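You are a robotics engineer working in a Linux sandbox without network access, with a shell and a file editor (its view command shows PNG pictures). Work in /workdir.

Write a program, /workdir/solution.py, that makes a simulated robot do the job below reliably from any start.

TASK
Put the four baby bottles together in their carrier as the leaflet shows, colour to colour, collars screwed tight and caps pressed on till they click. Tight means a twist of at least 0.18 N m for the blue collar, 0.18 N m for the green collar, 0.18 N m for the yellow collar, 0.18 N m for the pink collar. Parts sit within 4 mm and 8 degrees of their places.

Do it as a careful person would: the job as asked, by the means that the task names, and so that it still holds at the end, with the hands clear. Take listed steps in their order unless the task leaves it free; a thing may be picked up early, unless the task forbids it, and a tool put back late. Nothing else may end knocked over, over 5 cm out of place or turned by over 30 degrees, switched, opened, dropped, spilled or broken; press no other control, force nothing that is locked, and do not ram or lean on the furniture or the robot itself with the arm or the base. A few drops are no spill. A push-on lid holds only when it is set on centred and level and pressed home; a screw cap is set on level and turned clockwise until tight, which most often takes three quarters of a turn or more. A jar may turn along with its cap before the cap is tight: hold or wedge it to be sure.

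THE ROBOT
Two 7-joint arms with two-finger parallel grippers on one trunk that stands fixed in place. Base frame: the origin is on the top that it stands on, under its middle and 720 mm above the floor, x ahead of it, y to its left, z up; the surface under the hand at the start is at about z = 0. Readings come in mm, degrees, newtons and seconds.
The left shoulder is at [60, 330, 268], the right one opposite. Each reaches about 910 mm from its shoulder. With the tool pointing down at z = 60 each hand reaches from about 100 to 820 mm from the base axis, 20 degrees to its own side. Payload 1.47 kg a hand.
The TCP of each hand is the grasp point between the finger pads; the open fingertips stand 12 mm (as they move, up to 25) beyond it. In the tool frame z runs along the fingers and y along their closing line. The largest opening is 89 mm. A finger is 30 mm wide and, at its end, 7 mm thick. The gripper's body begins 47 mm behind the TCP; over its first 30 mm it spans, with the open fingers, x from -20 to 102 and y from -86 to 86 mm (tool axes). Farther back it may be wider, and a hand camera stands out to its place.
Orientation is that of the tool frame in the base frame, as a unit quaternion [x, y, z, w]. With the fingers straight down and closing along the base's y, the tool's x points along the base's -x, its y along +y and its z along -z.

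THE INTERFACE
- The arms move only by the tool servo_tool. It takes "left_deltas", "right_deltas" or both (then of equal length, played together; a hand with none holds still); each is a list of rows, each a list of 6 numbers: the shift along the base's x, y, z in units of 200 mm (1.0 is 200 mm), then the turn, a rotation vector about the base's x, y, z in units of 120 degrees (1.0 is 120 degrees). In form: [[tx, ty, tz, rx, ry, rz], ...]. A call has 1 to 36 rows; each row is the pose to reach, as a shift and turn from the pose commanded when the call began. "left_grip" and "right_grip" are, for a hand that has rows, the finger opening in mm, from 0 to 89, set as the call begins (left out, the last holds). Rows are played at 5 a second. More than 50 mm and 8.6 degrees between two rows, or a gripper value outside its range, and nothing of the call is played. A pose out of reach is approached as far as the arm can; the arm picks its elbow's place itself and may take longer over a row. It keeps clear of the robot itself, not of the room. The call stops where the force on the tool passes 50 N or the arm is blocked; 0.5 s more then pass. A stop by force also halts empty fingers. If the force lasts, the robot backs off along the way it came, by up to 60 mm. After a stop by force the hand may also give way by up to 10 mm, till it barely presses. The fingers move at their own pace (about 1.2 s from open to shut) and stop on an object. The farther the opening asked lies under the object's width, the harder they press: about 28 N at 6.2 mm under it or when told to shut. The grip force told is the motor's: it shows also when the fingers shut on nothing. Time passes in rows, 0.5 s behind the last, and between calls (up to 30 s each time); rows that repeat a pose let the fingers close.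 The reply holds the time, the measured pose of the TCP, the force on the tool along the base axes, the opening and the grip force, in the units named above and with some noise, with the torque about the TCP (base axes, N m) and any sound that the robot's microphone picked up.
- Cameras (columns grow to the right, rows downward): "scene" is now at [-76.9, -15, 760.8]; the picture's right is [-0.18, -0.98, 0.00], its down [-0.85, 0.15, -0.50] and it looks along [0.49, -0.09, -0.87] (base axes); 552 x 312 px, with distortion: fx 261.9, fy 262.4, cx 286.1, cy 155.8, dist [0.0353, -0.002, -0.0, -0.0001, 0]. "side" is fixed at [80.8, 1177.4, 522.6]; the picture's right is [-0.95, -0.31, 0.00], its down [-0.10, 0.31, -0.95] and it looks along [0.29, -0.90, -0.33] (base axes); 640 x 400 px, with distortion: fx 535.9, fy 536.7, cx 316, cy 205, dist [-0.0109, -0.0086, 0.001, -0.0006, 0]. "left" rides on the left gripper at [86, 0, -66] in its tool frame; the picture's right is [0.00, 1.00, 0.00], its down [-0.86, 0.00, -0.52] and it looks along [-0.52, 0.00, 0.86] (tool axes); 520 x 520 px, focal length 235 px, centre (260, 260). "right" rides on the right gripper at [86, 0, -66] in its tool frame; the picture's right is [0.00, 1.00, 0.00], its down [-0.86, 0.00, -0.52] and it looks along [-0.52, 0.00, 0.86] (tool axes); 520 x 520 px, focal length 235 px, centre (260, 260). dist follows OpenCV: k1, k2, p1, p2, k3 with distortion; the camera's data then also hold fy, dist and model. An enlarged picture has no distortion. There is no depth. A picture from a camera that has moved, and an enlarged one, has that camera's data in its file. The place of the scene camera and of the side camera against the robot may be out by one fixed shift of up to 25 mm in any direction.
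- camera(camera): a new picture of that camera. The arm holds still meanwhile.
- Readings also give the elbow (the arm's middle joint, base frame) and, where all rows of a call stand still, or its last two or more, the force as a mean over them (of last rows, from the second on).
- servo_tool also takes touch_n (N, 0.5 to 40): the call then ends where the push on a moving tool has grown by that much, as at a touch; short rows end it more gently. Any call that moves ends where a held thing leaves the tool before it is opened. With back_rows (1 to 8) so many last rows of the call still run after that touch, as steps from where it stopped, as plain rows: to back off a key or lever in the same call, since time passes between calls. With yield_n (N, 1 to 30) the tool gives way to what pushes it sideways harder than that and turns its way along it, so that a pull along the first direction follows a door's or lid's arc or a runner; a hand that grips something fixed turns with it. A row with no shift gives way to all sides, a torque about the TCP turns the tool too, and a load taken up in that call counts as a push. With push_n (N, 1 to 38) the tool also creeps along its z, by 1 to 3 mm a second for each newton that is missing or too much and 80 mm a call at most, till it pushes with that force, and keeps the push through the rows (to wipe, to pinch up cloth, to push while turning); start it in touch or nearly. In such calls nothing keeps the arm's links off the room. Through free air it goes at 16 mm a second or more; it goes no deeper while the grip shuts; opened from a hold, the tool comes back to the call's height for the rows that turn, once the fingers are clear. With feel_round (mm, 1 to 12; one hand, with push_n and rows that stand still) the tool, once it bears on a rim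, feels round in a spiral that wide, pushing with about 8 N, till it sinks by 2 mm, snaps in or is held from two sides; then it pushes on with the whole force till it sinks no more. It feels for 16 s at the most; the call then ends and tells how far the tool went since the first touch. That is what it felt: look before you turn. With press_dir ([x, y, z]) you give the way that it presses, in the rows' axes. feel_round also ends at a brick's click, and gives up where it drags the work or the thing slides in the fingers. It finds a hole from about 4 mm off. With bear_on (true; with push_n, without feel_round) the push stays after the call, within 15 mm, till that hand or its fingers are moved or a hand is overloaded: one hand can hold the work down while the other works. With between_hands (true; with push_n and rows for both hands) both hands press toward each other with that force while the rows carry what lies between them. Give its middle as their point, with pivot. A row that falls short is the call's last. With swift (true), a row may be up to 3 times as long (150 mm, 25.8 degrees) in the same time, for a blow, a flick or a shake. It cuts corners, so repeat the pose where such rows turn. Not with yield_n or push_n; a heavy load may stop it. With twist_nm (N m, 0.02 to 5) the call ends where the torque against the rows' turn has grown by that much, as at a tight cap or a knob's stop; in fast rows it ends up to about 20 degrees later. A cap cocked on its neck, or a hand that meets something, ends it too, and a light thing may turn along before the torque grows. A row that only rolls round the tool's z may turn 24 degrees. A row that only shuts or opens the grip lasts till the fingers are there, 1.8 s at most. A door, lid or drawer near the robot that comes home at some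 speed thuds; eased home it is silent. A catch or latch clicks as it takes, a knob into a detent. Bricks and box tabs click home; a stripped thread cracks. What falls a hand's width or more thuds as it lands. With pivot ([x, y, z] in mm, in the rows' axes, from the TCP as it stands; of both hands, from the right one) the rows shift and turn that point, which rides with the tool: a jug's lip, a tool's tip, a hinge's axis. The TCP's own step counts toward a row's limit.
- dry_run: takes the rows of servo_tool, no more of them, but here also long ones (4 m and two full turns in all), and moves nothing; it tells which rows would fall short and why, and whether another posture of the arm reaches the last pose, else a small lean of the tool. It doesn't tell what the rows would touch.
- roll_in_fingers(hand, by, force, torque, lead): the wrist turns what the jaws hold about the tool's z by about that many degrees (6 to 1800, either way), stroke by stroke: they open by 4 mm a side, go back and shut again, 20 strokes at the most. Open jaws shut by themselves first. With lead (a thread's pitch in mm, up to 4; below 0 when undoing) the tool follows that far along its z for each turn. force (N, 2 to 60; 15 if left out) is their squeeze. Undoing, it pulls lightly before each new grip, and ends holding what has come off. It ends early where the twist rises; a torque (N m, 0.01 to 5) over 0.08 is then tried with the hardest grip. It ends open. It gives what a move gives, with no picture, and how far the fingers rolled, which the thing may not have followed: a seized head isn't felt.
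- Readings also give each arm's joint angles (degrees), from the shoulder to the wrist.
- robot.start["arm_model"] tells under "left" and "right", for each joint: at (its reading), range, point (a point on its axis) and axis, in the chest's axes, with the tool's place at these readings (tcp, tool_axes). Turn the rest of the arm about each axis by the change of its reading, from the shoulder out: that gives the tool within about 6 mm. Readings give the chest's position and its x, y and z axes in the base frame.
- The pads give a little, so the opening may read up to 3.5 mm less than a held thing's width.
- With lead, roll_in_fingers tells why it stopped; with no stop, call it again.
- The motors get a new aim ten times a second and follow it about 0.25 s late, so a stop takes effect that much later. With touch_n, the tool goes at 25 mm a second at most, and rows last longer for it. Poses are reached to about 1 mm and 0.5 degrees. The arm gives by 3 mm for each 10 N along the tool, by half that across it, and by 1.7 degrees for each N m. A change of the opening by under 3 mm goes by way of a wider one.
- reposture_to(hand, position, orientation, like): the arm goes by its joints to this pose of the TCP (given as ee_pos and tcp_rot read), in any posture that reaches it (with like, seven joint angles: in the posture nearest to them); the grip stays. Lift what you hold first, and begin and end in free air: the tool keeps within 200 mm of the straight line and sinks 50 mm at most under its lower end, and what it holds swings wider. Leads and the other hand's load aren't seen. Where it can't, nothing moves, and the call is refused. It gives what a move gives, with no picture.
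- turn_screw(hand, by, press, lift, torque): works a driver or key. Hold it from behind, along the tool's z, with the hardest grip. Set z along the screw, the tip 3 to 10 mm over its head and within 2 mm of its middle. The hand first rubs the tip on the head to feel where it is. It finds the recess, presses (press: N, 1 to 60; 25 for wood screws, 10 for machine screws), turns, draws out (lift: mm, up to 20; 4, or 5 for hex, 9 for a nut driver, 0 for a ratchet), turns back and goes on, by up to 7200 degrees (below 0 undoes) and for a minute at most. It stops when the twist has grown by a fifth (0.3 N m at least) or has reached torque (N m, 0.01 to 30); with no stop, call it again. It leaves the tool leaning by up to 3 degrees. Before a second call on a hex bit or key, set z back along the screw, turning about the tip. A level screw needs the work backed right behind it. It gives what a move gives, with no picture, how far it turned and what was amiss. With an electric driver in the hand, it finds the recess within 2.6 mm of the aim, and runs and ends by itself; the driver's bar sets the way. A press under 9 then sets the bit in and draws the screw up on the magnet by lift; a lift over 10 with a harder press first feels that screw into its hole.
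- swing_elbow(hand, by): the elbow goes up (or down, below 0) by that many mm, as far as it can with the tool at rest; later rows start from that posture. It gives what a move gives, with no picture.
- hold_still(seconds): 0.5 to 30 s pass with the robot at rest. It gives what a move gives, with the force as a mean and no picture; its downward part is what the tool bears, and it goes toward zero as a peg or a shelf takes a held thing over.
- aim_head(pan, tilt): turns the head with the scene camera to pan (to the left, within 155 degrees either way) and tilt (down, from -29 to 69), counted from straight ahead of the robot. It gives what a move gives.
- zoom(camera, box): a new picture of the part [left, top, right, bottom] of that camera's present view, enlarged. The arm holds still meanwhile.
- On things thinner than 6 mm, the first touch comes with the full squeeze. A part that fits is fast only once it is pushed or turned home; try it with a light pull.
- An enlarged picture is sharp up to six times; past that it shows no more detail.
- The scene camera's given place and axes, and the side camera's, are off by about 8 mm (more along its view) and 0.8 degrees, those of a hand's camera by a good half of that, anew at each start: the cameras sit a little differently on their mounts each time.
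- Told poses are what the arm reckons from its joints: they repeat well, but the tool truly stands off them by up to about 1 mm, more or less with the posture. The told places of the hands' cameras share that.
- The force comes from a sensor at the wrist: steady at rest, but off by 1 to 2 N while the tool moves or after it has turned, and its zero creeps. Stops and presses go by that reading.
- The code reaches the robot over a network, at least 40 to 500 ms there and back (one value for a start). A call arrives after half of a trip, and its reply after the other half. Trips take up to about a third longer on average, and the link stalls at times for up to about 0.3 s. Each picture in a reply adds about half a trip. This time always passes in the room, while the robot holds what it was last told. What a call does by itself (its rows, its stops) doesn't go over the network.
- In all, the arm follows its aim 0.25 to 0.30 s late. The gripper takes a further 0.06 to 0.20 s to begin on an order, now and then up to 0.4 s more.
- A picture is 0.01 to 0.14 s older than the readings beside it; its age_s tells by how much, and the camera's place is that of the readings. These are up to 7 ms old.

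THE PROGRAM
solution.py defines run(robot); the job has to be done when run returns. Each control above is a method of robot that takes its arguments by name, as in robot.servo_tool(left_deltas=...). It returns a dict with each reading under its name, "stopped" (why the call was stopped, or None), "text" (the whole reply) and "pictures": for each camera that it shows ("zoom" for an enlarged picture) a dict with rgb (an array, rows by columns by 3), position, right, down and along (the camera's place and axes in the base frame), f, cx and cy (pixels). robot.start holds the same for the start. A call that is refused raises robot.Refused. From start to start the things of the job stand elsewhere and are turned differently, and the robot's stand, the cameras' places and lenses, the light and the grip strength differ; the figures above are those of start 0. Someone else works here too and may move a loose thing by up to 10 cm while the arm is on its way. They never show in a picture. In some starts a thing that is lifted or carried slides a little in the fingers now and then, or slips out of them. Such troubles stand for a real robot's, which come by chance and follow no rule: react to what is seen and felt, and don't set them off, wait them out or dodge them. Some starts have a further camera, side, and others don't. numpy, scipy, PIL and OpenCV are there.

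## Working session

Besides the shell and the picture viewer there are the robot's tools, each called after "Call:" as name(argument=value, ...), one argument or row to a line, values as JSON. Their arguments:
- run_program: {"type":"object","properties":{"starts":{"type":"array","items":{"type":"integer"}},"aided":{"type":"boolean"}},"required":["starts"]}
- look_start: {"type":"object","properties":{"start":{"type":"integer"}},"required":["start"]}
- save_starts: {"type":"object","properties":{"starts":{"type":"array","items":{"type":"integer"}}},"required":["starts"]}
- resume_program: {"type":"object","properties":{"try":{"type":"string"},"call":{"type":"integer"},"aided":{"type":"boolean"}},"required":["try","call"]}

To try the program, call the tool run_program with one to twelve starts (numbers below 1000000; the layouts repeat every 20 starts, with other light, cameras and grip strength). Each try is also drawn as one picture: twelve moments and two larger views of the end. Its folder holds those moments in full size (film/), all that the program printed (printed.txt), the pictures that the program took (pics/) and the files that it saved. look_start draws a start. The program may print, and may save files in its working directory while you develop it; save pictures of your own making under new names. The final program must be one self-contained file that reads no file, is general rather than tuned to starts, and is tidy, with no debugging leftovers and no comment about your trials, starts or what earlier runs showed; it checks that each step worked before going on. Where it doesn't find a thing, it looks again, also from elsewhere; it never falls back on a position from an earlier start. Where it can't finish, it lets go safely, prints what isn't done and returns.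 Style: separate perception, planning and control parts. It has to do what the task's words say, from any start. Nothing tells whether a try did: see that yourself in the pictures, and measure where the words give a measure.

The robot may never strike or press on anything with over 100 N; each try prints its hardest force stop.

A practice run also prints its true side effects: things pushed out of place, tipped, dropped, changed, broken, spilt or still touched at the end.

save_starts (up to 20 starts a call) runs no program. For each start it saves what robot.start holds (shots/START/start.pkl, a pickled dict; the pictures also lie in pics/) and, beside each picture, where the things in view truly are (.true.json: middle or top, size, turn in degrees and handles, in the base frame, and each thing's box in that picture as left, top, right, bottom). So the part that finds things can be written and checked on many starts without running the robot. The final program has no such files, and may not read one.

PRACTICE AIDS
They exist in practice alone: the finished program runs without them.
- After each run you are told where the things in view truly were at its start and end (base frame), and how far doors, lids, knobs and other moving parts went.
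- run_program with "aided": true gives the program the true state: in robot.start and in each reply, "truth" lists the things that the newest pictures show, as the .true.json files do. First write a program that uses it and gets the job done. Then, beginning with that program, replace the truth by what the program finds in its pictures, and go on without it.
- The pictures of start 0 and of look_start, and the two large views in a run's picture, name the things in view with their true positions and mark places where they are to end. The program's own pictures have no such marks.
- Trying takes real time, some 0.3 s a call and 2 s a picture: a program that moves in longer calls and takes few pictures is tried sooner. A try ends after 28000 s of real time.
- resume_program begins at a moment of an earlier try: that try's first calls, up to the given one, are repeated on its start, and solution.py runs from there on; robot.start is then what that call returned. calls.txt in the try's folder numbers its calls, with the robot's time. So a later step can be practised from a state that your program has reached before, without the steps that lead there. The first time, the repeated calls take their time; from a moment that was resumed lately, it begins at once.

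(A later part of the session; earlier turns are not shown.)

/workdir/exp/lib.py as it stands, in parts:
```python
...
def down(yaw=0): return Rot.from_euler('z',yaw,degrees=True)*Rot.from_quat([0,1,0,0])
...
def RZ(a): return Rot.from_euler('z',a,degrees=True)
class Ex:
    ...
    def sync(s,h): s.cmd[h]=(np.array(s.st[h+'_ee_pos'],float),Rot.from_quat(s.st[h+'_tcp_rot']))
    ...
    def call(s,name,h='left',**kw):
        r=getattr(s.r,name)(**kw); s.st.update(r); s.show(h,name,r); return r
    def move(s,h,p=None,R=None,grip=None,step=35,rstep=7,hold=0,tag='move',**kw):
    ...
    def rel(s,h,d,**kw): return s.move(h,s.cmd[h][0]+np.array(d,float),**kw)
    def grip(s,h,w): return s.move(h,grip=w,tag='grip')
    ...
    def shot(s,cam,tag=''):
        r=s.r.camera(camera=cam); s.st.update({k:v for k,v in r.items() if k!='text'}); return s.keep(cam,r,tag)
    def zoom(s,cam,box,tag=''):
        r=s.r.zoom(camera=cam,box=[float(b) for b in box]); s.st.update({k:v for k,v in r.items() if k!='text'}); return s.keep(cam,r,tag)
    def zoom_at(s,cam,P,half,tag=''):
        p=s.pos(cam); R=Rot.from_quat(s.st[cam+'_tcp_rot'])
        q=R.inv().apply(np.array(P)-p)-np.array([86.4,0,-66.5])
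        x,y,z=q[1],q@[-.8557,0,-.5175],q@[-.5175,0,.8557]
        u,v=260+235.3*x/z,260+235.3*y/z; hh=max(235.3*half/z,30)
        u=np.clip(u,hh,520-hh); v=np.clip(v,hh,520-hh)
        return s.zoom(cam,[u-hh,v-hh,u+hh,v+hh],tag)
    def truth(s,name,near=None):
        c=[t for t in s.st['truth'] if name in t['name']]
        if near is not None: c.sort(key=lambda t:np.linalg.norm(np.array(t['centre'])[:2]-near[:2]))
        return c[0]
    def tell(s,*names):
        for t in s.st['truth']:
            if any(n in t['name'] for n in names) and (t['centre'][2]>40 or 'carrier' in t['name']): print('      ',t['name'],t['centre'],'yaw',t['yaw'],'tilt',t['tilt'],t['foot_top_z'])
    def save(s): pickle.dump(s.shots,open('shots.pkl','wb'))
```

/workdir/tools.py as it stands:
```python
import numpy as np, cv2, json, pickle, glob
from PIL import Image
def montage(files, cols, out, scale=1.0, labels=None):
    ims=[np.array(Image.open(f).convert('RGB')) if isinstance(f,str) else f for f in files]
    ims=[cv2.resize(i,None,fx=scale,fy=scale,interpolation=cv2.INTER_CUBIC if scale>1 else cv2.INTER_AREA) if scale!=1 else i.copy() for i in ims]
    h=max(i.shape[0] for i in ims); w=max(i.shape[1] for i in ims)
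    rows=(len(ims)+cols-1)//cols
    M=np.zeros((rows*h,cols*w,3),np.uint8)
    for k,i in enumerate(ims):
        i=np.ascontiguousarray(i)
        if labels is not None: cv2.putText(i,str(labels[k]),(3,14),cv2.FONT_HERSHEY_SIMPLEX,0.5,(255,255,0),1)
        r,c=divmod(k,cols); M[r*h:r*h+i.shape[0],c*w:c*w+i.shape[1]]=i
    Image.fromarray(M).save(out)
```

Call:
resume_program(
  try="runs/005_start0",
  call=70,
  aided=true,
)

```text
start 0: the program ran to its end; ended at 136 s after 21 calls; force stops 0; side effects: bb green is still touched; bb green collar is still touched; picture: runs/007_start0/film.png
truly, at the start (base frame, mm): bottle carrier middle [370.0, -70.0, 15.0], turned -90.0 degrees; blue baby bottle middle [433.0, 233.0, 63.0], turned -89.0 degrees; rubber teat middle [249.0, 60.0, 22.0], turned 76.0 degrees; green baby bottle middle [481.0, 27.0, 55.0], turned -108.0 degrees; rubber teat middle [351.0, 149.0, 30.0], turned 91.0 degrees; yellow baby bottle middle [618.0, 416.0, 55.0], turned -140.0 degrees; rubber teat middle [613.0, 254.0, 22.0], turned 170.0 degrees; pink baby bottle middle [526.0, 253.0, 55.0], turned 10.0 degrees; rubber teat middle [190.0, 335.0, 22.0], turned -169.0 degrees; blue collar middle [476.0, -314.0, 18.0], turned -9.0 degrees; blue bottle cap middle [578.0, -418.0, 23.0], turned -44.0 degrees; green collar middle [363.0, -617.0, 10.0], turned -90.0 degrees; green bottle cap middle [470.0, -147.0, 23.0], turned -23.0 degrees; yellow collar middle [289.0, -463.0, 18.0], turned 90.0 degrees; yellow bottle cap middle [413.0, -395.0, 31.0], turned -31.0 degrees; pink collar middle [172.0, -232.0, 10.0], turned 49.0 degrees
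truly, at the end (base frame, mm): bottle carrier middle [370.0, -70.0, 15.0], turned -90.0 degrees; blue baby bottle middle [433.0, 233.0, 63.0], turned -89.0 degrees; rubber teat middle [375.0, -26.0, 133.0], turned 41.0 degrees; green baby bottle middle [374.0, -28.0, 63.0], turned -139.0 degrees; rubber teat middle [351.0, 149.0, 30.0], turned 91.0 degrees; yellow baby bottle middle [618.0, 416.0, 55.0], turned -140.0 degrees; rubber teat middle [613.0, 254.0, 22.0], turned 170.0 degrees; pink baby bottle middle [526.0, 253.0, 55.0], turned 10.0 degrees; rubber teat middle [190.0, 335.0, 22.0], turned -169.0 degrees; blue collar middle [476.0, -314.0, 18.0], turned -9.0 degrees; blue bottle cap middle [578.0, -418.0, 23.0], turned -44.0 degrees; green collar middle [375.0, -27.0, 117.0], turned -103.0 degrees; green bottle cap middle [470.0, -147.0, 23.0], turned -23.0 degrees; yellow collar middle [289.0, -463.0, 18.0], turned 90.0 degrees; yellow bottle cap middle [413.0, -395.0, 31.0], turned -31.0 degrees; pink collar middle [172.0, -232.0, 10.0], turned 49.0 degrees
 bottle [374.0, -28.0, 63.0] yaw -113.0 tilt 1 [8.0, 119.0]
       green collar [375.0, -27.0, 118.0] yaw -15.0 tilt 1 [108.0, 128.0]
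[122.8] move right [375.4, -26.9, 130.6] F [-2.5, -3.7, 19.9] M [-0.16, 0.25, 0.02] w 48.5 24.5 q7 -6.6 None []
       green baby bottle [374.0, -28.0, 63.0] yaw -113.0 tilt 1 [8.0, 119.0]
       green collar [375.0, -27.0, 118.0] yaw -25.0 tilt 1 [108.0, 128.0]
[124.4] move right [375.5, -27.1, 130.3] F [-2.2, -4.0, 19.0] M [-0.16, 0.17, 0.0] w 48.5 24.5 q7 3.6 None []
       green baby bottle [374.0, -28.0, 63.0] yaw -114.0 tilt 1 [8.0, 119.0]
       green collar [375.0, -27.0, 118.0] yaw -35.0 tilt 1 [108.0, 128.0]
[126.0] move right [375.7, -27.1, 129.9] F [-1.5, -4.2, 19.3] M [-0.17, 0.2, 0.0] w 48.5 24.7 q7 13.8 None []
       green baby bottle [374.0, -28.0, 63.0] yaw -114.0 tilt 1 [8.0, 119.0]
       green collar [375.0, -27.0, 118.0] yaw -45.0 tilt 1 [108.0, 127.0]
[127.7] move right [375.8, -27.5, 127.9] F [-0.6, -3.0, 16.5] M [-0.15, 0.14, -0.03] w 48.5 23.9 q7 23.9 None []
       green baby bottle [374.0, -28.0, 63.0] yaw -115.0 tilt 1 [8.0, 118.0]
       green collar [374.0, -28.0, 117.0] yaw -55.0 tilt 1 [108.0, 127.0]
[129.3] move right [376.1, -27.2, 126.9] F [-1.4, -4.0, 20.1] M [-0.19, 0.24, 0.01] w 48.5 23.8 q7 34.0 None []
       green baby bottle [374.0, -28.0, 63.0] yaw -115.0 tilt 1 [8.0, 118.0]
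       green collar [375.0, -27.0, 117.0] yaw -65.0 tilt 1 [107.0, 127.0]
[130.9] move right [376.9, -27.8, 112.8] F [-0.4, -5.6, 22.3] M [-0.33, 0.26, 0.0] w 48.1 23.2 q7 44.1 None []
       green baby bottle [374.0, -28.0, 63.0] yaw -115.0 tilt 0 [8.0, 118.0]
       green collar [374.0, -28.0, 117.0] yaw -75.0 tilt 0 [107.0, 127.0]
[132.5] move right [377.6, -28.4, 112.8] F [-3.1, -9.2, 29.2] M [-0.66, 0.04, 0.18] w 48.1 23.3 q7 54.2 None []
       green baby bottle [374.0, -28.0, 63.0] yaw -122.0 tilt 1 [7.0, 119.0]
       green collar [375.0, -28.0, 117.0] yaw -85.0 tilt 1 [107.0, 127.0]
[134.2] move right [377.9, -29.0, 112.7] F [-5.8, -14.0, 38.0] M [-0.76, 0.23, 0.26] w 48.5 23.9 q7 64.1 None []
       green baby bottle [374.0, -28.0, 63.0] yaw -129.0 tilt 1 [7.0, 118.0]
       green collar [375.0, -28.0, 117.0] yaw -93.0 tilt 1 [107.0, 127.0]
[135.8] move right [377.8, -29.1, 112.6] F [-5.2, -12.7, 37.6] M [-0.86, 0.42, 0.25] w 48.5 23.4 q7 74.2 None []
       green baby bottle [374.0, -28.0, 63.0] yaw -139.0 tilt 1 [8.0, 118.0]
       green collar [375.0, -27.0, 117.0] yaw -103.0 tilt 1 [107.0, 127.0]
```

```bash
cd /workdir; R=$(ls -d runs/* | tail -1); cut -c1-330 $R/printed.txt | head -40; tail -2 $R/calls.txt
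```

```text
[104.7] grip right [374.2, -29.0, 132.2] F [1.3, 0.0, -2.3] M [0.01, 0.19, 0.01] w 61.4 0.0 q7 103.1 None []
[105.5] move right [372.2, -30.5, 141.4] F [1.2, 0.4, -2.6] M [-0.05, 0.18, -0.01] w 61.4 0.1 q7 103.6 None []
[107.3] move right [372.6, -30.4, 141.2] F [0.7, 0.3, -2.6] M [-0.02, 0.1, 0.0] w 61.4 0.0 q7 -16.6 None []
[109.1] move right [372.6, -29.9, 141.1] F [0.1, -0.2, -0.2] M [0.06, 0.02, -0.01] w 61.4 0.0 q7 -126.7 None []
[110.7] hold_still right [372.6, -30.0, 141.1] F [0.4, 0.1, -0.3] M [-0.01, 0.06, 0.0] w 61.4 0.1 q7 -126.4 None []
[112.6] grip right [372.6, -29.9, 141.3] F [0.1, 0.0, 0.1] M [0.01, 0.02, 0.0] w 49.6 27.3 q7 -126.4 None []
       green baby bottle [374.0, -29.0, 63.0] yaw -112.0 tilt 0 [8.0, 118.0]
       green collar [373.0, -30.0, 119.0] yaw 84.0 tilt 0 [109.0, 129.0]
[114.2] move right [374.2, -28.6, 140.5] F [-2.1, -2.0, 13.1] M [-0.1, 0.07, 0.0] w 49.6 27.3 q7 -126.4 None []
       green baby bottle [374.0, -29.0, 63.0] yaw -111.0 tilt 1 [8.0, 118.0]
       green collar [375.0, -28.0, 119.0] yaw 84.0 tilt 1 [109.0, 129.0]
[117.2] move right [374.0, -28.1, 139.9] F [-1.8, -1.6, 12.3] M [-0.09, 0.18, 0.01] w 49.6 28.1 q7 -66.2 None []
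       green baby bottle [374.0, -29.0, 63.0] yaw -112.0 tilt 0 [8.0, 118.0]
       green collar [374.0, -28.0, 118.0] yaw 24.0 tilt 0 [108.0, 128.0]
[119.6] move right [374.6, -27.0, 131.0] F [-3.0, -3.2, 20.3] M [-0.16, 0.27, 0.01] w 48.5 24.4 q7 -26.5 None []
       green baby bottle [374.0, -28.0, 63.0] yaw -113.0 tilt 1 [8.0, 118.0]
       green collar [375.0, -28.0, 118.0] yaw -5.0 tilt 1 [108.0, 128.0]
[121.2] move right [374.8, -26.7, 130.7] F [-3.0, -3.7, 20.1] M [-0.1, 0.22, 0.02] w 48.5 25.0 q7 -16.5 None []
       green baby bottle [374.0, -28.0, 63.0] yaw -113.0 tilt 1 [8.0, 119.0]
       green collar [375.0, -27.0, 118.0] yaw -15.0 tilt 1 [108.0, 128.0]
[122.8] move right [375.4, -26.9, 130.6] F [-2.5, -3.7, 19.9] M [-0.16, 0.25, 0.02] w 48.5 24.5 q7 -6.6 None []
       green baby bottle [374.0, -28.0, 63.0] yaw -113.0 tilt 1 [8.0, 119.0]
       green collar [375.0, -27.0, 118.0] yaw -25.0 tilt 1 [108.0, 128.0]
[124.4] move right [375.5, -27.1, 130.3] F [-2.2, -4.0, 19.0] M [-0.16, 0.17, 0.0] w 48.5 24.5 q7 3.6 None []
       green baby bottle [374.0, -28.0, 63.0] yaw -114.0 tilt 1 [8.0, 119.0]
       green collar [375.0, -27.0, 118.0] yaw -35.0 tilt 1 [108.0, 128.0]
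[126.0] move right [375.7, -27.1, 129.9] F [-1.5, -4.2, 19.3] M [-0.17, 0.2, 0.0] w 48.5 24.7 q7 13.8 None []
       green baby bottle [374.0, -28.0, 63.0] yaw -114.0 tilt 1 [8.0, 119.0]
       green collar [375.0, -27.0, 118.0] yaw -45.0 tilt 1 [108.0, 127.0]
[127.7] move right [375.8, -27.5, 127.9] F [-0.6, -3.0, 16.5] M [-0.15, 0.14, -0.03] w 48.5 23.9 q7 23.9 None []
       green baby bottle [374.0, -28.0, 63.0] yaw -115.0 tilt 1 [8.0, 118.0]
       green collar [374.0, -28.0, 117.0] yaw -55.0 tilt 1 [108.0, 127.0]
[129.3] move right [376.1, -27.2, 126.9] F [-1.4, -4.0, 20.1] M [-0.19, 0.24, 0.01] w 48.5 23.8 q7 34.0 None []
       green baby bottle [374.0, -28.0, 63.0] yaw -115.0 tilt 1 [8.0, 118.0]
       green collar [375.0, -27.0, 117.0] yaw -65.0 tilt 1 [107.0, 127.0]
[130.9] move right [376.9, -27.8, 112.8] F [-0.4, -5.6, 22.3] M [-0.33, 0.26, 0.0] w 48.1 23.2 q7 44.1 None []
       green baby bottle [374.0, -28.0, 63.0] yaw -115.0 tilt 0 [8.0, 118.0]
       green collar [374.0, -28.0, 117.0] yaw -75.0 tilt 0 [107.0, 127.0]
[132.5] move right [377.6, -28.4, 112.8] F [-3.1, -9.2, 29.2] M [-0.66, 0.04, 0.18] w 48.1 23.3 q7 54.2 None []
       green baby bottle [374.0, -28.0, 63.0] yaw -122.0 tilt 1 [7.0, 119.0]
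90 135.8 s servo_tool
91 135.8 s zoom
```

```bash
cd /workdir; cat > exp/e3.py <<'E'
def run(robot):
    e=Ex(robot)
    try: body(e)
    finally: e.save()
def body(e):
    h='right'; W=np.array([373.6,-29.2,0]); z=147
    e.grip(h,62); e.move(h,W+[0,0,z]); e.move(h,W+[0,0,z],down(-120),rstep=20); e.move(h,W+[0,0,z],down(-10),rstep=20); e.sync(h); e.move(h,W+[0,0,z],down(-10)); e.grip(h,0); e.tell('green c','green ba')
    e.zoom_at(h,W+[0,0,120],50,'collar on')
    for k,(a,p) in enumerate([(0,12),(130,12),(10,25)]+[(10,38)]*5):
        r=e.move(h,R=RZ(-a)*e.cmd[h][1],push_n=p,hold=3,rstep=7); e.tell('green c','green ba')
    e.zoom_at(h,W+[0,0,120],50,'collar on')
    e.grip(h,62); e.rel(h,[0,0,80]); e.sync(h); e.move(h,R=down(-90),rstep=20); e.move(h,R=down(0),rstep=20)
    e.move(h,[470,-147,200]); e.move(h,[470,-147,80]); e.zoom_at(h,[470,-147,23],40,'cap'); e.move(h,[470,-147,33]); e.grip(h,0); e.zoom_at(h,[470,-147,23],40,'cap')
    e.move(h,[470,-147,210]); e.move(h,W+[0,0,210]); e.move(h,W+[0,0,170]);e.move(h,W+[0,0,145],step=2,touch_n=5); e.tell('green')
    e.move(h,push_n=11,hold=5); e.tell('green')
    e.grip(h,62); e.rel(h,[0,0,50]); e.sync(h); e.tell('green'); e.move(h,W+[0,0,215]); e.zoom_at(h,W+[0,0,145],50,'cap on');e.grip(h,12)
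    e.move(h,W+[0,0,180],step=2,touch_n=4)
    for p in (10,15,20,25,30,38):
        e.move(h,push_n=p,hold=5); e.tell('green bottle cap')
    e.rel(h,[0,0,30],grip=None); e.sync(h); e.grip(h,80); e.zoom_at(h,W+[0,0,145],50,'cap on'); e.tell('green')
    e.move(h,[380,-400,300])
    for yaw in (16.5,106.5):
        e.move('left',[400,100,250],down(yaw),grip=89 if yaw<50 else 55); r=robot_cam(e)
def robot_cam(e):
    e.zoom('side',[230,20,390,240],'gripper')
    e.shot('side','side')
E
cat exp/lib.py exp/e3.py > solution.py
```

```text
(no output)
```

Call:
resume_program(
  try="runs/005_start0",
  call=70,
  aided=true,
)

```text
start 0: the program ran to its end; ended at 183 s after 53 calls; force stops 0; side effects: none; picture: runs/008_start0/film.png
truly, at the start (base frame, mm): bottle carrier middle [370.0, -70.0, 15.0], turned -90.0 degrees; blue baby bottle middle [433.0, 233.0, 63.0], turned -89.0 degrees; rubber teat middle [249.0, 60.0, 22.0], turned 76.0 degrees; green baby bottle middle [481.0, 27.0, 55.0], turned -108.0 degrees; rubber teat middle [351.0, 149.0, 30.0], turned 91.0 degrees; yellow baby bottle middle [618.0, 416.0, 55.0], turned -140.0 degrees; rubber teat middle [613.0, 254.0, 22.0], turned 170.0 degrees; pink baby bottle middle [526.0, 253.0, 55.0], turned 10.0 degrees; rubber teat middle [190.0, 335.0, 22.0], turned -169.0 degrees; blue collar middle [476.0, -314.0, 18.0], turned -9.0 degrees; blue bottle cap middle [578.0, -418.0, 23.0], turned -44.0 degrees; green collar middle [363.0, -617.0, 10.0], turned -90.0 degrees; green bottle cap middle [470.0, -147.0, 23.0], turned -23.0 degrees; yellow collar middle [289.0, -463.0, 18.0], turned 90.0 degrees; yellow bottle cap middle [413.0, -395.0, 31.0], turned -31.0 degrees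; pink collar middle [172.0, -232.0, 10.0], turned 49.0 degrees
truly, at the end (base frame, mm): bottle carrier middle [370.0, -70.0, 15.0], turned -90.0 degrees; blue baby bottle middle [433.0, 233.0, 63.0], turned -89.0 degrees; green baby bottle middle [374.0, -29.0, 63.0], turned -114.0 degrees; rubber teat middle [351.0, 149.0, 30.0], turned 91.0 degrees; yellow baby bottle middle [618.0, 416.0, 55.0], turned -140.0 degrees; rubber teat middle [613.0, 254.0, 22.0], turned 170.0 degrees; pink baby bottle middle [526.0, 253.0, 55.0], turned 10.0 degrees; rubber teat middle [190.0, 335.0, 22.0], turned -169.0 degrees; blue collar middle [476.0, -314.0, 18.0], turned -9.0 degrees; blue bottle cap middle [578.0, -418.0, 23.0], turned -44.0 degrees; green collar middle [374.0, -29.0, 117.0], turned -102.0 degrees; green bottle cap middle [374.0, -29.0, 142.0], turned -21.0 degrees; yellow collar middle [289.0, -463.0, 18.0], turned 90.0 degrees; yellow bottle cap middle [413.0, -395.0, 31.0], turned -31.0 degrees; pink collar middle [172.0, -232.0, 10.0], turned 49.0 degrees; pink bottle cap middle [251.0, -185.0, 23.0], turned -85.0 degrees
134.8 None []
[155.3] grip right [373.5, -29.6, 214.7] F [0.1, -0.1, 0.1] M [0.0, 0.02, -0.01] w 12.6 0.2 q7 -134.8 None []
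[158.8] move right [373.5, -28.9, 191.2] F [-0.4, -0.1, 0.5] M [-0.01, -0.03, 0.01] w 12.6 0.3 q7 -135.0 stopped in row 15 (right hand): the force on the tool changed by as much as was asked; the commanded pose now lies on the row's line, as far along as the tool got ["stopped in row 15 (right hand): the force on the tool changed by as much as was asked; the commanded pose now lies on the row's line, as far along as the tool got"]
[160.7] move right [374.6, -28.5, 190.1] F [-1.2, -1.4, 10.9] M [-0.2, 0.23, 0.0] w 12.6 0.9 q7 -135.1 None ['heard: snap']
       green bottle cap [375.0, -27.0, 142.0] yaw -21.0 tilt 1 [119.0, 165.0]
[162.5] move right [374.8, -28.6, 190.0] F [-2.4, -2.0, 14.0] M [-0.19, 0.16, 0.0] w 12.9 1.0 q7 -135.1 None []
       green bottle cap [375.0, -27.0, 142.0] yaw -21.0 tilt 1 [119.0, 165.0]
[164.3] move right [374.9, -27.8, 190.0] F [-3.3, -3.9, 20.6] M [-0.26, 0.25, -0.01] w 12.9 1.2 q7 -135.0 None []
       green bottle cap [375.0, -27.0, 142.0] yaw -21.0 tilt 1 [119.0, 165.0]
[166.1] move right [375.3, -27.4, 190.0] F [-4.5, -3.9, 25.2] M [-0.4, 0.31, 0.0] w 12.9 1.2 q7 -135.2 None []
       green bottle cap [376.0, -27.0, 142.0] yaw -21.0 tilt 1 [119.0, 166.0]
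[167.9] move right [376.6, -26.6, 190.1] F [-4.8, -5.3, 30.6] M [-0.34, 0.41, -0.02] w 11.5 0.6 q7 -135.0 None []
       green bottle cap [377.0, -25.0, 142.0] yaw -21.0 tilt 2 [119.0, 166.0]
[169.7] move right [377.0, -25.6, 190.3] F [-5.8, -6.5, 40.2] M [-0.41, 0.55, -0.02] w 11.8 2.1 q7 -135.1 None []
       green bottle cap [377.0, -24.0, 143.0] yaw -21.0 tilt 2 [119.0, 167.0]
[170.5] move right [373.1, -29.5, 197.5] F [-0.1, 0.5, 0.0] M [-0.07, -0.02, 0.0] w 11.1 0.2 q7 -134.8 None []
[172.3] grip right [373.3, -29.8, 197.5] F [-0.1, 0.0, -0.2] M [-0.02, -0.02, 0.0] w 79.5 0.0 q7 -134.8 None []
       green baby bottle [374.0, -29.0, 63.0] yaw -114.0 tilt 0 [8.0, 118.0]
       green collar [374.0, -29.0, 117.0] yaw -102.0 tilt 0 [107.0, 126.0]
       green bottle cap [374.0, -29.0, 142.0] yaw -21.0 tilt 0 [119.0, 165.0]
[175.4] move right [379.7, -400.7, 300.0] F [0.3, -0.1, 0.2] M [0.0, 0.05, -0.01] w 79.5 0.1 q7 -169.0 None []
[178.0] move left [400.4, 101.6, 250.3] F [0.3, 0.2, 0.1] M [-0.05, 0.07, -0.01] w 88.8 0.1 q7 -131.8 None []
[182.3] move left [400.1, 99.9, 250.0] F [-0.3, 0.1, -0.1] M [-0.07, 0.02, -0.05] w 54.8 0.1 q7 -42.9 None []
```

```bash
cd /workdir; R=$(ls -d runs/* | tail -1); cut -c1-250 $R/printed.txt | head -82; tail -2 $R/calls.txt; python3 -c "
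from tools import *
S=pickle.load(open('$R/shots.pkl','rb'))
montage([s['rgb'] for s in S],4,'view/a.png',0.75,[s['tag'] for s in S])
"
```

```text
[104.7] grip right [374.2, -29.0, 132.2] F [1.3, 0.0, -2.3] M [0.01, 0.19, 0.01] w 61.4 0.0 q7 103.1 None []
[105.5] move right [372.2, -30.5, 141.4] F [1.2, 0.4, -2.6] M [-0.05, 0.18, -0.01] w 61.4 0.1 q7 103.6 None []
[107.3] move right [372.6, -30.4, 141.2] F [0.7, 0.3, -2.6] M [-0.02, 0.1, 0.0] w 61.4 0.0 q7 -16.6 None []
[109.1] move right [372.6, -29.9, 141.1] F [0.1, -0.2, -0.2] M [0.06, 0.02, -0.01] w 61.4 0.0 q7 -126.7 None []
[109.9] move right [374.0, -29.2, 147.4] F [0.4, 0.0, 0.0] M [0.01, 0.07, -0.01] w 61.4 0.0 q7 -125.4 None []
[111.9] grip right [374.0, -29.2, 147.2] F [0.0, 0.2, 0.1] M [-0.04, 0.01, 0.0] w 43.3 27.4 q7 -125.4 None []
       green baby bottle [374.0, -29.0, 63.0] yaw -112.0 tilt 0 [8.0, 118.0]
       green collar [374.0, -29.0, 119.0] yaw 84.0 tilt 0 [109.0, 128.0]
[113.4] move right [375.3, -28.4, 147.1] F [-2.2, -2.8, 12.9] M [-0.25, 0.1, -0.01] w 43.3 27.4 q7 -125.2 None []
       green baby bottle [374.0, -28.0, 63.0] yaw -112.0 tilt 1 [8.0, 119.0]
       green collar [375.0, -28.0, 119.0] yaw 84.0 tilt 1 [109.0, 129.0]
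[118.5] move right [375.4, -27.6, 146.2] F [-1.1, -2.8, 13.0] M [-0.11, 0.15, 0.0] w 43.3 28.0 q7 4.1 None []
       green baby bottle [375.0, -28.0, 63.0] yaw -113.0 tilt 2 [8.0, 119.0]
       green collar [376.0, -27.0, 118.0] yaw -45.0 tilt 2 [108.0, 128.0]
[120.1] move right [377.2, -26.0, 145.7] F [-2.7, -3.4, 24.1] M [-0.16, 0.13, -0.01] w 43.3 27.4 q7 14.1 None []
       green baby bottle [376.0, -27.0, 64.0] yaw -113.0 tilt 3 [7.0, 121.0]
       green collar [378.0, -26.0, 118.0] yaw -55.0 tilt 3 [107.0, 129.0]
[121.7] move right [379.0, -25.4, 145.0] F [-4.4, -7.6, 38.2] M [-0.49, 0.28, 0.0] w 43.3 28.4 q7 24.5 None []
       green baby bottle [376.0, -27.0, 64.0] yaw -114.0 tilt 4 [7.0, 121.0]
       green collar [379.0, -25.0, 118.0] yaw -64.0 tilt 4 [107.0, 130.0]
[123.3] move right [378.0, -26.1, 144.5] F [-6.0, -7.2, 37.5] M [-0.61, 0.46, 0.03] w 43.3 27.8 q7 34.6 None []
       green baby bottle [376.0, -27.0, 64.0] yaw -115.0 tilt 3 [7.0, 121.0]
       green collar [378.0, -26.0, 118.0] yaw -74.0 tilt 3 [107.0, 129.0]
[125.0] move right [378.0, -26.2, 144.2] F [-7.7, -8.5, 38.3] M [-0.7, 0.51, 0.04] w 43.3 27.9 q7 44.1 None []
       green baby bottle [376.0, -27.0, 64.0] yaw -115.0 tilt 3 [7.0, 120.0]
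       green collar [378.0, -26.0, 118.0] yaw -84.0 tilt 3 [107.0, 129.0]
[126.6] move right [377.4, -26.3, 143.7] F [-7.6, -9.6, 39.3] M [-0.7, 0.62, 0.03] w 43.3 27.7 q7 54.4 None []
       green baby bottle [376.0, -27.0, 63.0] yaw -115.0 tilt 2 [7.0, 120.0]
       green collar [377.0, -26.0, 117.0] yaw -94.0 tilt 2 [106.0, 128.0]
[128.2] move right [376.9, -26.4, 143.5] F [-7.5, -9.4, 37.9] M [-0.66, 0.58, 0.05] w 43.3 28.1 q7 64.1 None []
       green baby bottle [375.0, -27.0, 63.0] yaw -116.0 tilt 2 [7.0, 120.0]
       green collar [377.0, -26.0, 117.0] yaw -104.0 tilt 2 [106.0, 128.0]
[130.4] grip right [376.6, -26.8, 143.9] F [1.2, 0.3, -2.9] M [-0.03, 0.18, 0.01] w 62.5 0.1 q7 64.1 None []
[131.6] move right [373.2, -29.6, 201.2] F [1.3, 0.0, -2.8] M [0.01, 0.19, 0.01] w 62.5 0.1 q7 64.9 None []
[133.5] move right [373.7, -29.7, 200.9] F [0.6, 0.4, -2.1] M [-0.06, 0.1, 0.0] w 62.5 0.0 q7 -45.7 None []
[135.1] move right [373.9, -29.5, 200.8] F [0.1, 0.1, -0.1] M [-0.01, 0.02, 0.0] w 62.5 0.1 q7 -135.4 None []
[136.7] move right [470.4, -147.2, 199.6] F [0.4, 0.1, 0.1] M [-0.01, 0.05, -0.01] w 62.5 0.0 q7 -155.1 None []
[138.1] move right [470.6, -147.0, 80.0] F [0.5, -0.2, 0.5] M [0.05, 0.07, -0.01] w 62.5 0.1 q7 -161.1 None []
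[139.2] move right [470.5, -147.2, 32.7] F [0.2, 0.0, 0.0] M [0.01, 0.02, 0.01] w 62.5 0.1 q7 -164.9 None []
[141.2] grip right [470.4, -147.4, 32.7] F [-0.2, 0.0, 0.1] M [0.0, -0.02, 0.01] w 50.0 26.9 q7 -164.9 None []
[143.1] move right [469.8, -147.0, 210.4] F [-0.3, 0.2, -0.4] M [-0.02, -0.06, 0.0] w 50.0 27.3 q7 -154.5 None []
[144.8] move right [373.6, -28.5, 209.9] F [-0.2, -0.1, -0.4] M [0.03, -0.04, 0.0] w 50.0 27.4 q7 -134.8 None []
[145.8] move right [374.4, -28.8, 169.9] F [0.2, -0.1, 0.2] M [0.04, 0.03, 0.0] w 50.0 27.0 q7 -135.5 None []
[148.3] move right [374.7, -28.9, 157.7] F [-0.2, 0.0, 0.9] M [-0.1, 0.01, 0.0] w 50.0 26.9 q7 -135.7 stopped in row 10 (right hand): the force on the tool changed by as much as was asked; the commanded pose now lies on the row's line, as far along a
       green baby bottle [373.0, -30.0, 63.0] yaw -114.0 tilt 0 [8.0, 118.0]
       green collar [373.0, -30.0, 117.0] yaw -103.0 tilt 0 [107.0, 126.0]
       green bottle cap [374.0, -29.0, 148.0] yaw -22.0 tilt 0 [125.0, 171.0]
[150.1] move right [374.8, -27.9, 153.4] F [0.1, -0.5, 4.9] M [-0.02, -0.06, 0.0] w 50.0 27.4 q7 -135.6 None []
       green baby bottle [374.0, -28.0, 63.0] yaw -114.0 tilt 0 [8.0, 118.0]
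       green collar [374.0, -28.0, 117.0] yaw -102.0 tilt 0 [107.0, 127.0]
       green bottle cap [375.0, -28.0, 143.0] yaw -22.0 tilt 2 [120.0, 167.0]
[151.7] grip right [374.8, -28.0, 153.7] F [0.2, 0.3, 0.0] M [-0.05, 0.04, -0.01] w 62.2 0.1 q7 -135.5 None []
[152.7] move right [374.4, -28.7, 200.1] F [0.5, 0.3, -0.3] M [-0.05, 0.07, 0.0] w 62.2 0.0 q7 -134.9 None []
       green baby bottle [374.0, -28.0, 63.0] yaw -114.0 tilt 0 [8.0, 118.0]
       green collar [374.0, -28.0, 117.0] yaw -102.0 tilt 0 [107.0, 126.0]
       green bottle cap [374.0, -28.0, 143.0] yaw -21.0 tilt 0 [121.0, 166.0]
[153.6] move right [373.8, -29.5, 215.3] F [0.3, 0.1, -0.1] M [-0.01, 0.05, -0.01] w 62.2 0.1 q7 -134.8 None []
[155.3] grip right [373.5, -29.6, 214.7] F [0.1, -0.1, 0.1] M [0.0, 0.02, -0.01] w 12.6 0.2 q7 -134.8 None []
[158.8] move right [373.5, -28.9, 191.2] F [-0.4, -0.1, 0.5] M [-0.01, -0.03, 0.01] w 12.6 0.3 q7 -135.0 stopped in row 15 (right hand): the force on the tool changed by as much as was asked; the commanded pose now lies on the row's line, as far alon
[160.7] move right [374.6, -28.5, 190.1] F [-1.2, -1.4, 10.9] M [-0.2, 0.23, 0.0] w 12.6 0.9 q7 -135.1 None ['heard: snap']
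       green bottle cap [375.0, -27.0, 142.0] yaw -21.0 tilt 1 [119.0, 165.0]
[162.5] move right [374.8, -28.6, 190.0] F [-2.4, -2.0, 14.0] M [-0.19, 0.16, 0.0] w 12.9 1.0 q7 -135.1 None []
       green bottle cap [375.0, -27.0, 142.0] yaw -21.0 tilt 1 [119.0, 165.0]
[164.3] move right [374.9, -27.8, 190.0] F [-3.3, -3.9, 20.6] M [-0.26, 0.25, -0.01] w 12.9 1.2 q7 -135.0 None []
       green bottle cap [375.0, -27.0, 142.0] yaw -21.0 tilt 1 [119.0, 165.0]
[166.1] move right [375.3, -27.4, 190.0] F [-4.5, -3.9, 25.2] M [-0.4, 0.31, 0.0] w 12.9 1.2 q7 -135.2 None []
       green bottle cap [376.0, -27.0, 142.0] yaw -21.0 tilt 1 [119.0, 166.0]
[167.9] move right [376.6, -26.6, 190.1] F [-4.8, -5.3, 30.6] M [-0.34, 0.41, -0.02] w 11.5 0.6 q7 -135.0 None []
       green bottle cap [377.0, -25.0, 142.0] yaw -21.0 tilt 2 [119.0, 166.0]
[169.7] move right [377.0, -25.6, 190.3] F [-5.8, -6.5, 40.2] M [-0.41, 0.55, -0.02] w 11.8 2.1 q7 -135.1 None []
       green bottle cap [377.0, -24.0, 143.0] yaw -21.0 tilt 2 [119.0, 167.0]
[170.5] move right [373.1, -29.5, 197.5] F [-0.1, 0.5, 0.0] M [-0.07, -0.02, 0.0] w 11.1 0.2 q7 -134.8 None []
[172.3] grip right [373.3, -29.8, 197.5] F [-0.1, 0.0, -0.2] M [-0.02, -0.02, 0.0] w 79.5 0.0 q7 -134.8 None []
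       green baby bottle [374.0, -29.0, 63.0] yaw -114.0 tilt 0 [8.0, 118.0]
       green collar [374.0, -29.0, 117.0] yaw -102.0 tilt 0 [107.0, 126.0]
       green bottle cap [374.0, -29.0, 142.0] yaw -21.0 tilt 0 [119.0, 165.0]
[175.4] move right [379.7, -400.7, 300.0] F [0.3, -0.1, 0.2] M [0.0, 0.05, -0.01] w 79.5 0.1 q7 -169.0 None []
[178.0] move left [400.4, 101.6, 250.3] F [0.3, 0.2, 0.1] M [-0.05, 0.07, -0.01] w 88.8 0.1 q7 -131.8 None []
[182.3] move left [400.1, 99.9, 250.0] F [-0.3, 0.1, -0.1] M [-0.07, 0.02, -0.05] w 54.8 0.1 q7 -42.9 None []
122 182.4 s zoom
123 182.5 s camera
```

View /workdir/view/a.png

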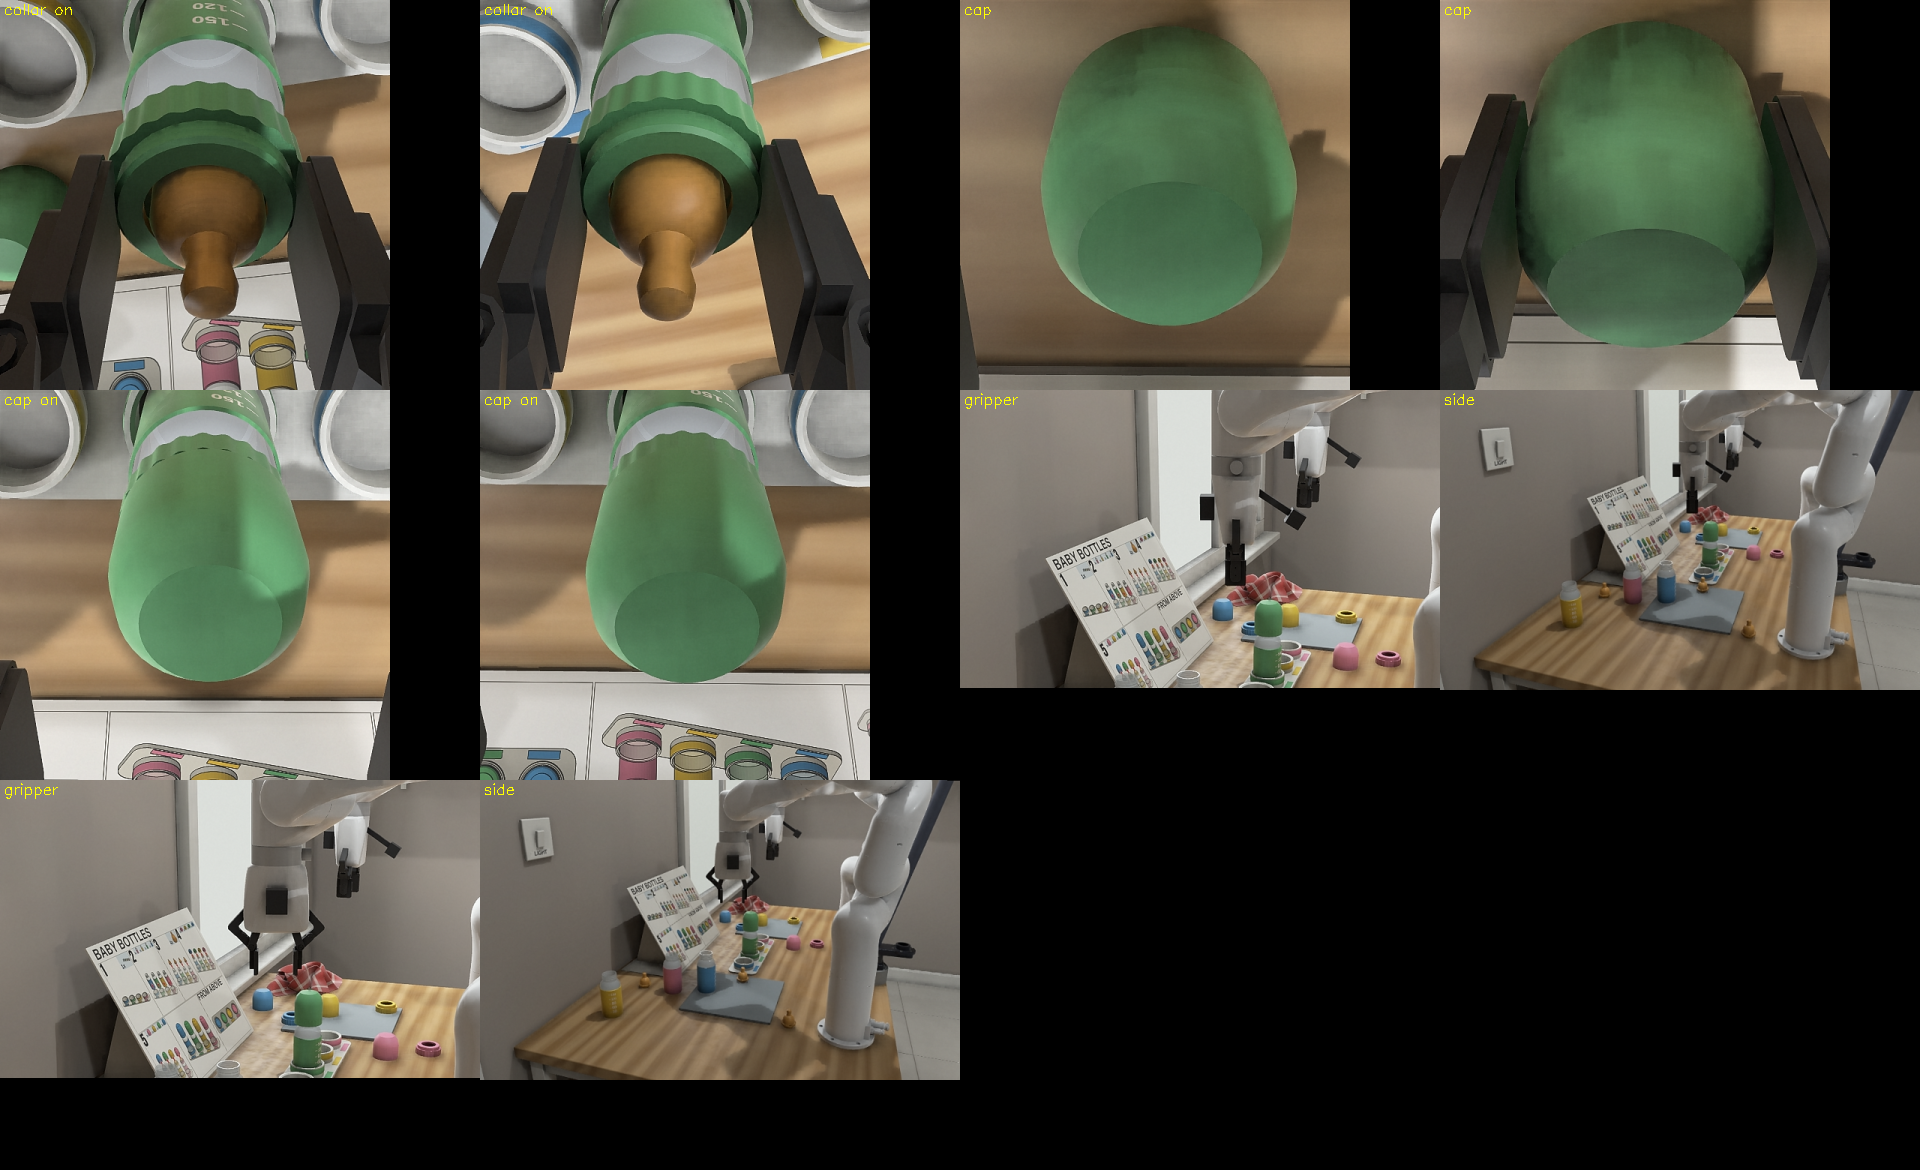

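```bash
cd /workdir; cat > exp/e3.py <<'E'
def run(robot):
    e=Ex(robot)
    try: body(e)
    finally: e.save()
def rel(e):
    b=e.truth('green baby'); c=e.truth('green collar'); print('        bottle',b['centre'],b['yaw'],b['tilt'],'collar',c['centre'],c['yaw'],'turned',(72-(c['yaw']-b['yaw']))%360+360, e.truth('carrier')['centre'],e.truth('carrier')['yaw'])
def body(e):
    h='right'; W=np.array([373.6,-29.2,0]); z=147
    e.grip(h,62); e.move(h,W+[0,0,z]); e.move(h,W+[0,0,z],down(-120),rstep=20); e.move(h,W+[0,0,z],down(15),rstep=20); e.sync(h); e.move(h,W+[0,0,z],down(15)); e.grip(h,0)
    e.move(h,R=RZ(-170)*e.cmd[h][1],push_n=8,hold=3,rstep=12); rel(e)
    for k,(a,p) in enumerate([(10,15)]*3+[(8,25)]*3+[(8,38)]*7):
        r=e.move(h,R=RZ(-a)*e.cmd[h][1],push_n=p,hold=3,rstep=4); rel(e)
    e.grip(h,62); e.call('hold_still',h,seconds=1); rel(e)
    e.rel(h,[0,0,80]); e.sync(h); e.move(h,R=down(-150),rstep=20); e.move(h,R=down(-10),rstep=20); e.grip(h,10)
    e.move(h,[300,-70,220]); e.move(h,[300,-70,60]); e.move(h,[300,-70,27]); 
    for k in range(6): e.rel(h,[3,0,0],hold=2); rel(e)
E
cat exp/lib.py exp/e3.py > solution.py
```

```text
(no output)
```

Call:
resume_program(
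  try="runs/005_start0",
  call=70,
  aided=true,
)

```text
start 0: the program ran to its end; ended at 161 s after 35 calls; force stops 0; side effects: bb carrier is still touched; picture: runs/009_start0/film.png
truly, at the start (base frame, mm): bottle carrier middle [370.0, -70.0, 15.0], turned -90.0 degrees; blue baby bottle middle [433.0, 233.0, 63.0], turned -89.0 degrees; rubber teat middle [249.0, 60.0, 22.0], turned 76.0 degrees; green baby bottle middle [481.0, 27.0, 55.0], turned -108.0 degrees; rubber teat middle [351.0, 149.0, 30.0], turned 91.0 degrees; yellow baby bottle middle [618.0, 416.0, 55.0], turned -140.0 degrees; rubber teat middle [613.0, 254.0, 22.0], turned 170.0 degrees; pink baby bottle middle [526.0, 253.0, 55.0], turned 10.0 degrees; rubber teat middle [190.0, 335.0, 22.0], turned -169.0 degrees; blue collar middle [476.0, -314.0, 18.0], turned -9.0 degrees; blue bottle cap middle [578.0, -418.0, 23.0], turned -44.0 degrees; green collar middle [363.0, -617.0, 10.0], turned -90.0 degrees; green bottle cap middle [470.0, -147.0, 23.0], turned -23.0 degrees; yellow collar middle [289.0, -463.0, 18.0], turned 90.0 degrees; yellow bottle cap middle [413.0, -395.0, 31.0], turned -31.0 degrees; pink collar middle [172.0, -232.0, 10.0], turned 49.0 degrees
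truly, at the end (base frame, mm): bottle carrier middle [379.0, -70.0, 15.0], turned -90.0 degrees; blue baby bottle middle [433.0, 233.0, 63.0], turned -89.0 degrees; rubber teat middle [382.0, -28.0, 133.0], turned 67.0 degrees; green baby bottle middle [382.0, -28.0, 63.0], turned -116.0 degrees; rubber teat middle [351.0, 149.0, 30.0], turned 91.0 degrees; yellow baby bottle middle [618.0, 416.0, 55.0], turned -140.0 degrees; rubber teat middle [613.0, 254.0, 22.0], turned 170.0 degrees; pink baby bottle middle [526.0, 253.0, 55.0], turned 10.0 degrees; rubber teat middle [190.0, 335.0, 22.0], turned -169.0 degrees; blue collar middle [476.0, -314.0, 18.0], turned -9.0 degrees; blue bottle cap middle [578.0, -418.0, 23.0], turned -44.0 degrees; green collar middle [382.0, -28.0, 116.0], turned 169.0 degrees; green bottle cap middle [470.0, -147.0, 23.0], turned -23.0 degrees; yellow collar middle [289.0, -463.0, 18.0], turned 90.0 degrees; yellow bottle cap middle [413.0, -395.0, 31.0], turned -31.0 degrees; pink collar middle [172.0, -232.0, 10.0], turned 49.0 degrees
5.0] -90.0
[141.6] grip right [375.3, -27.6, 142.3] F [0.9, 0.4, -2.1] M [-0.05, 0.14, -0.01] w 62.5 0.1 q7 128.5 None []
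[143.2] hold_still right [375.3, -27.6, 142.4] F [0.6, 0.5, -2.0] M [-0.07, 0.1, 0.0] w 62.5 0.0 q7 128.5 None []
        bottle [374.0, -28.0, 63.0] -116.0 0 collar [374.0, -28.0, 116.0] 169.0 turned 507.0 [371.0, -69.0, 15.0] -90.0
[144.4] move right [373.5, -29.7, 200.3] F [0.6, 0.2, -1.9] M [-0.02, 0.08, 0.0] w 62.5 0.0 q7 129.6 None []
[146.2] move right [373.8, -29.6, 200.7] F [1.0, 0.0, -2.6] M [0.02, 0.14, 0.0] w 62.5 0.0 q7 14.1 None []
[148.4] move right [373.4, -29.2, 201.0] F [0.2, 0.1, -0.7] M [0.0, 0.02, 0.01] w 62.5 0.0 q7 -126.2 None []
[150.1] grip right [373.7, -29.2, 201.0] F [0.3, 0.3, -0.5] M [-0.03, 0.03, -0.01] w 10.4 0.1 q7 -126.1 None []
[151.4] move right [300.1, -70.0, 220.3] F [0.3, -0.1, -0.1] M [0.01, 0.04, -0.01] w 10.4 0.0 q7 -120.9 None []
[153.0] move right [299.9, -70.0, 60.9] F [-0.2, 0.0, 0.0] M [0.01, -0.03, 0.01] w 10.4 0.1 q7 -123.2 None []
[153.8] move right [300.3, -69.8, 27.4] F [0.3, 0.0, -0.4] M [0.01, 0.03, 0.0] w 10.4 0.0 q7 -124.7 None []
[155.2] move right [303.6, -69.5, 27.3] F [-0.1, 0.1, -0.1] M [0.0, -0.01, -0.01] w 10.4 0.1 q7 -125.1 None []
        bottle [374.0, -28.0, 63.0] -116.0 0 collar [374.0, -28.0, 116.0] 169.0 turned 507.0 [371.0, -69.0, 15.0] -90.0
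[156.5] move right [306.1, -69.7, 27.3] F [0.1, -0.1, -0.4] M [0.02, 0.01, 0.0] w 10.4 0.0 q7 -125.5 None []
        bottle [374.0, -28.0, 63.0] -116.0 0 collar [374.0, -28.0, 116.0] 169.0 turned 507.0 [371.0, -69.0, 15.0] -90.0
[157.7] move right [308.9, -69.3, 27.3] F [-1.8, 1.1, 0.1] M [0.02, 0.02, 0.04] w 10.4 0.1 q7 -126.1 None []
        bottle [374.0, -28.0, 63.0] -116.0 0 collar [374.0, -28.0, 116.0] 169.0 turned 507.0 [371.0, -69.0, 15.0] -90.0
[158.9] move right [311.2, -69.9, 27.3] F [-3.4, 0.6, 0.8] M [0.0, 0.02, 0.04] w 10.4 0.1 q7 -126.5 None []
        bottle [376.0, -28.0, 63.0] -116.0 0 collar [376.0, -28.0, 116.0] 169.0 turned 507.0 [373.0, -70.0, 15.0] -90.0
[160.1] move right [314.5, -70.1, 27.2] F [-3.1, 0.3, 0.2] M [-0.02, 0.02, 0.04] w 10.4 0.1 q7 -126.9 None []
        bottle [379.0, -28.0, 63.0] -116.0 0 collar [379.0, -28.0, 116.0] 169.0 turned 507.0 [376.0, -70.0, 15.0] -90.0
[161.3] move right [317.5, -69.9, 27.3] F [-3.1, 0.8, 0.2] M [-0.04, 0.01, 0.04] w 10.4 0.1 q7 -127.3 None []
        bottle [382.0, -28.0, 63.0] -116.0 0 collar [382.0, -28.0, 116.0] 169.0 turned 507.0 [379.0, -70.0, 15.0] -90.0
```

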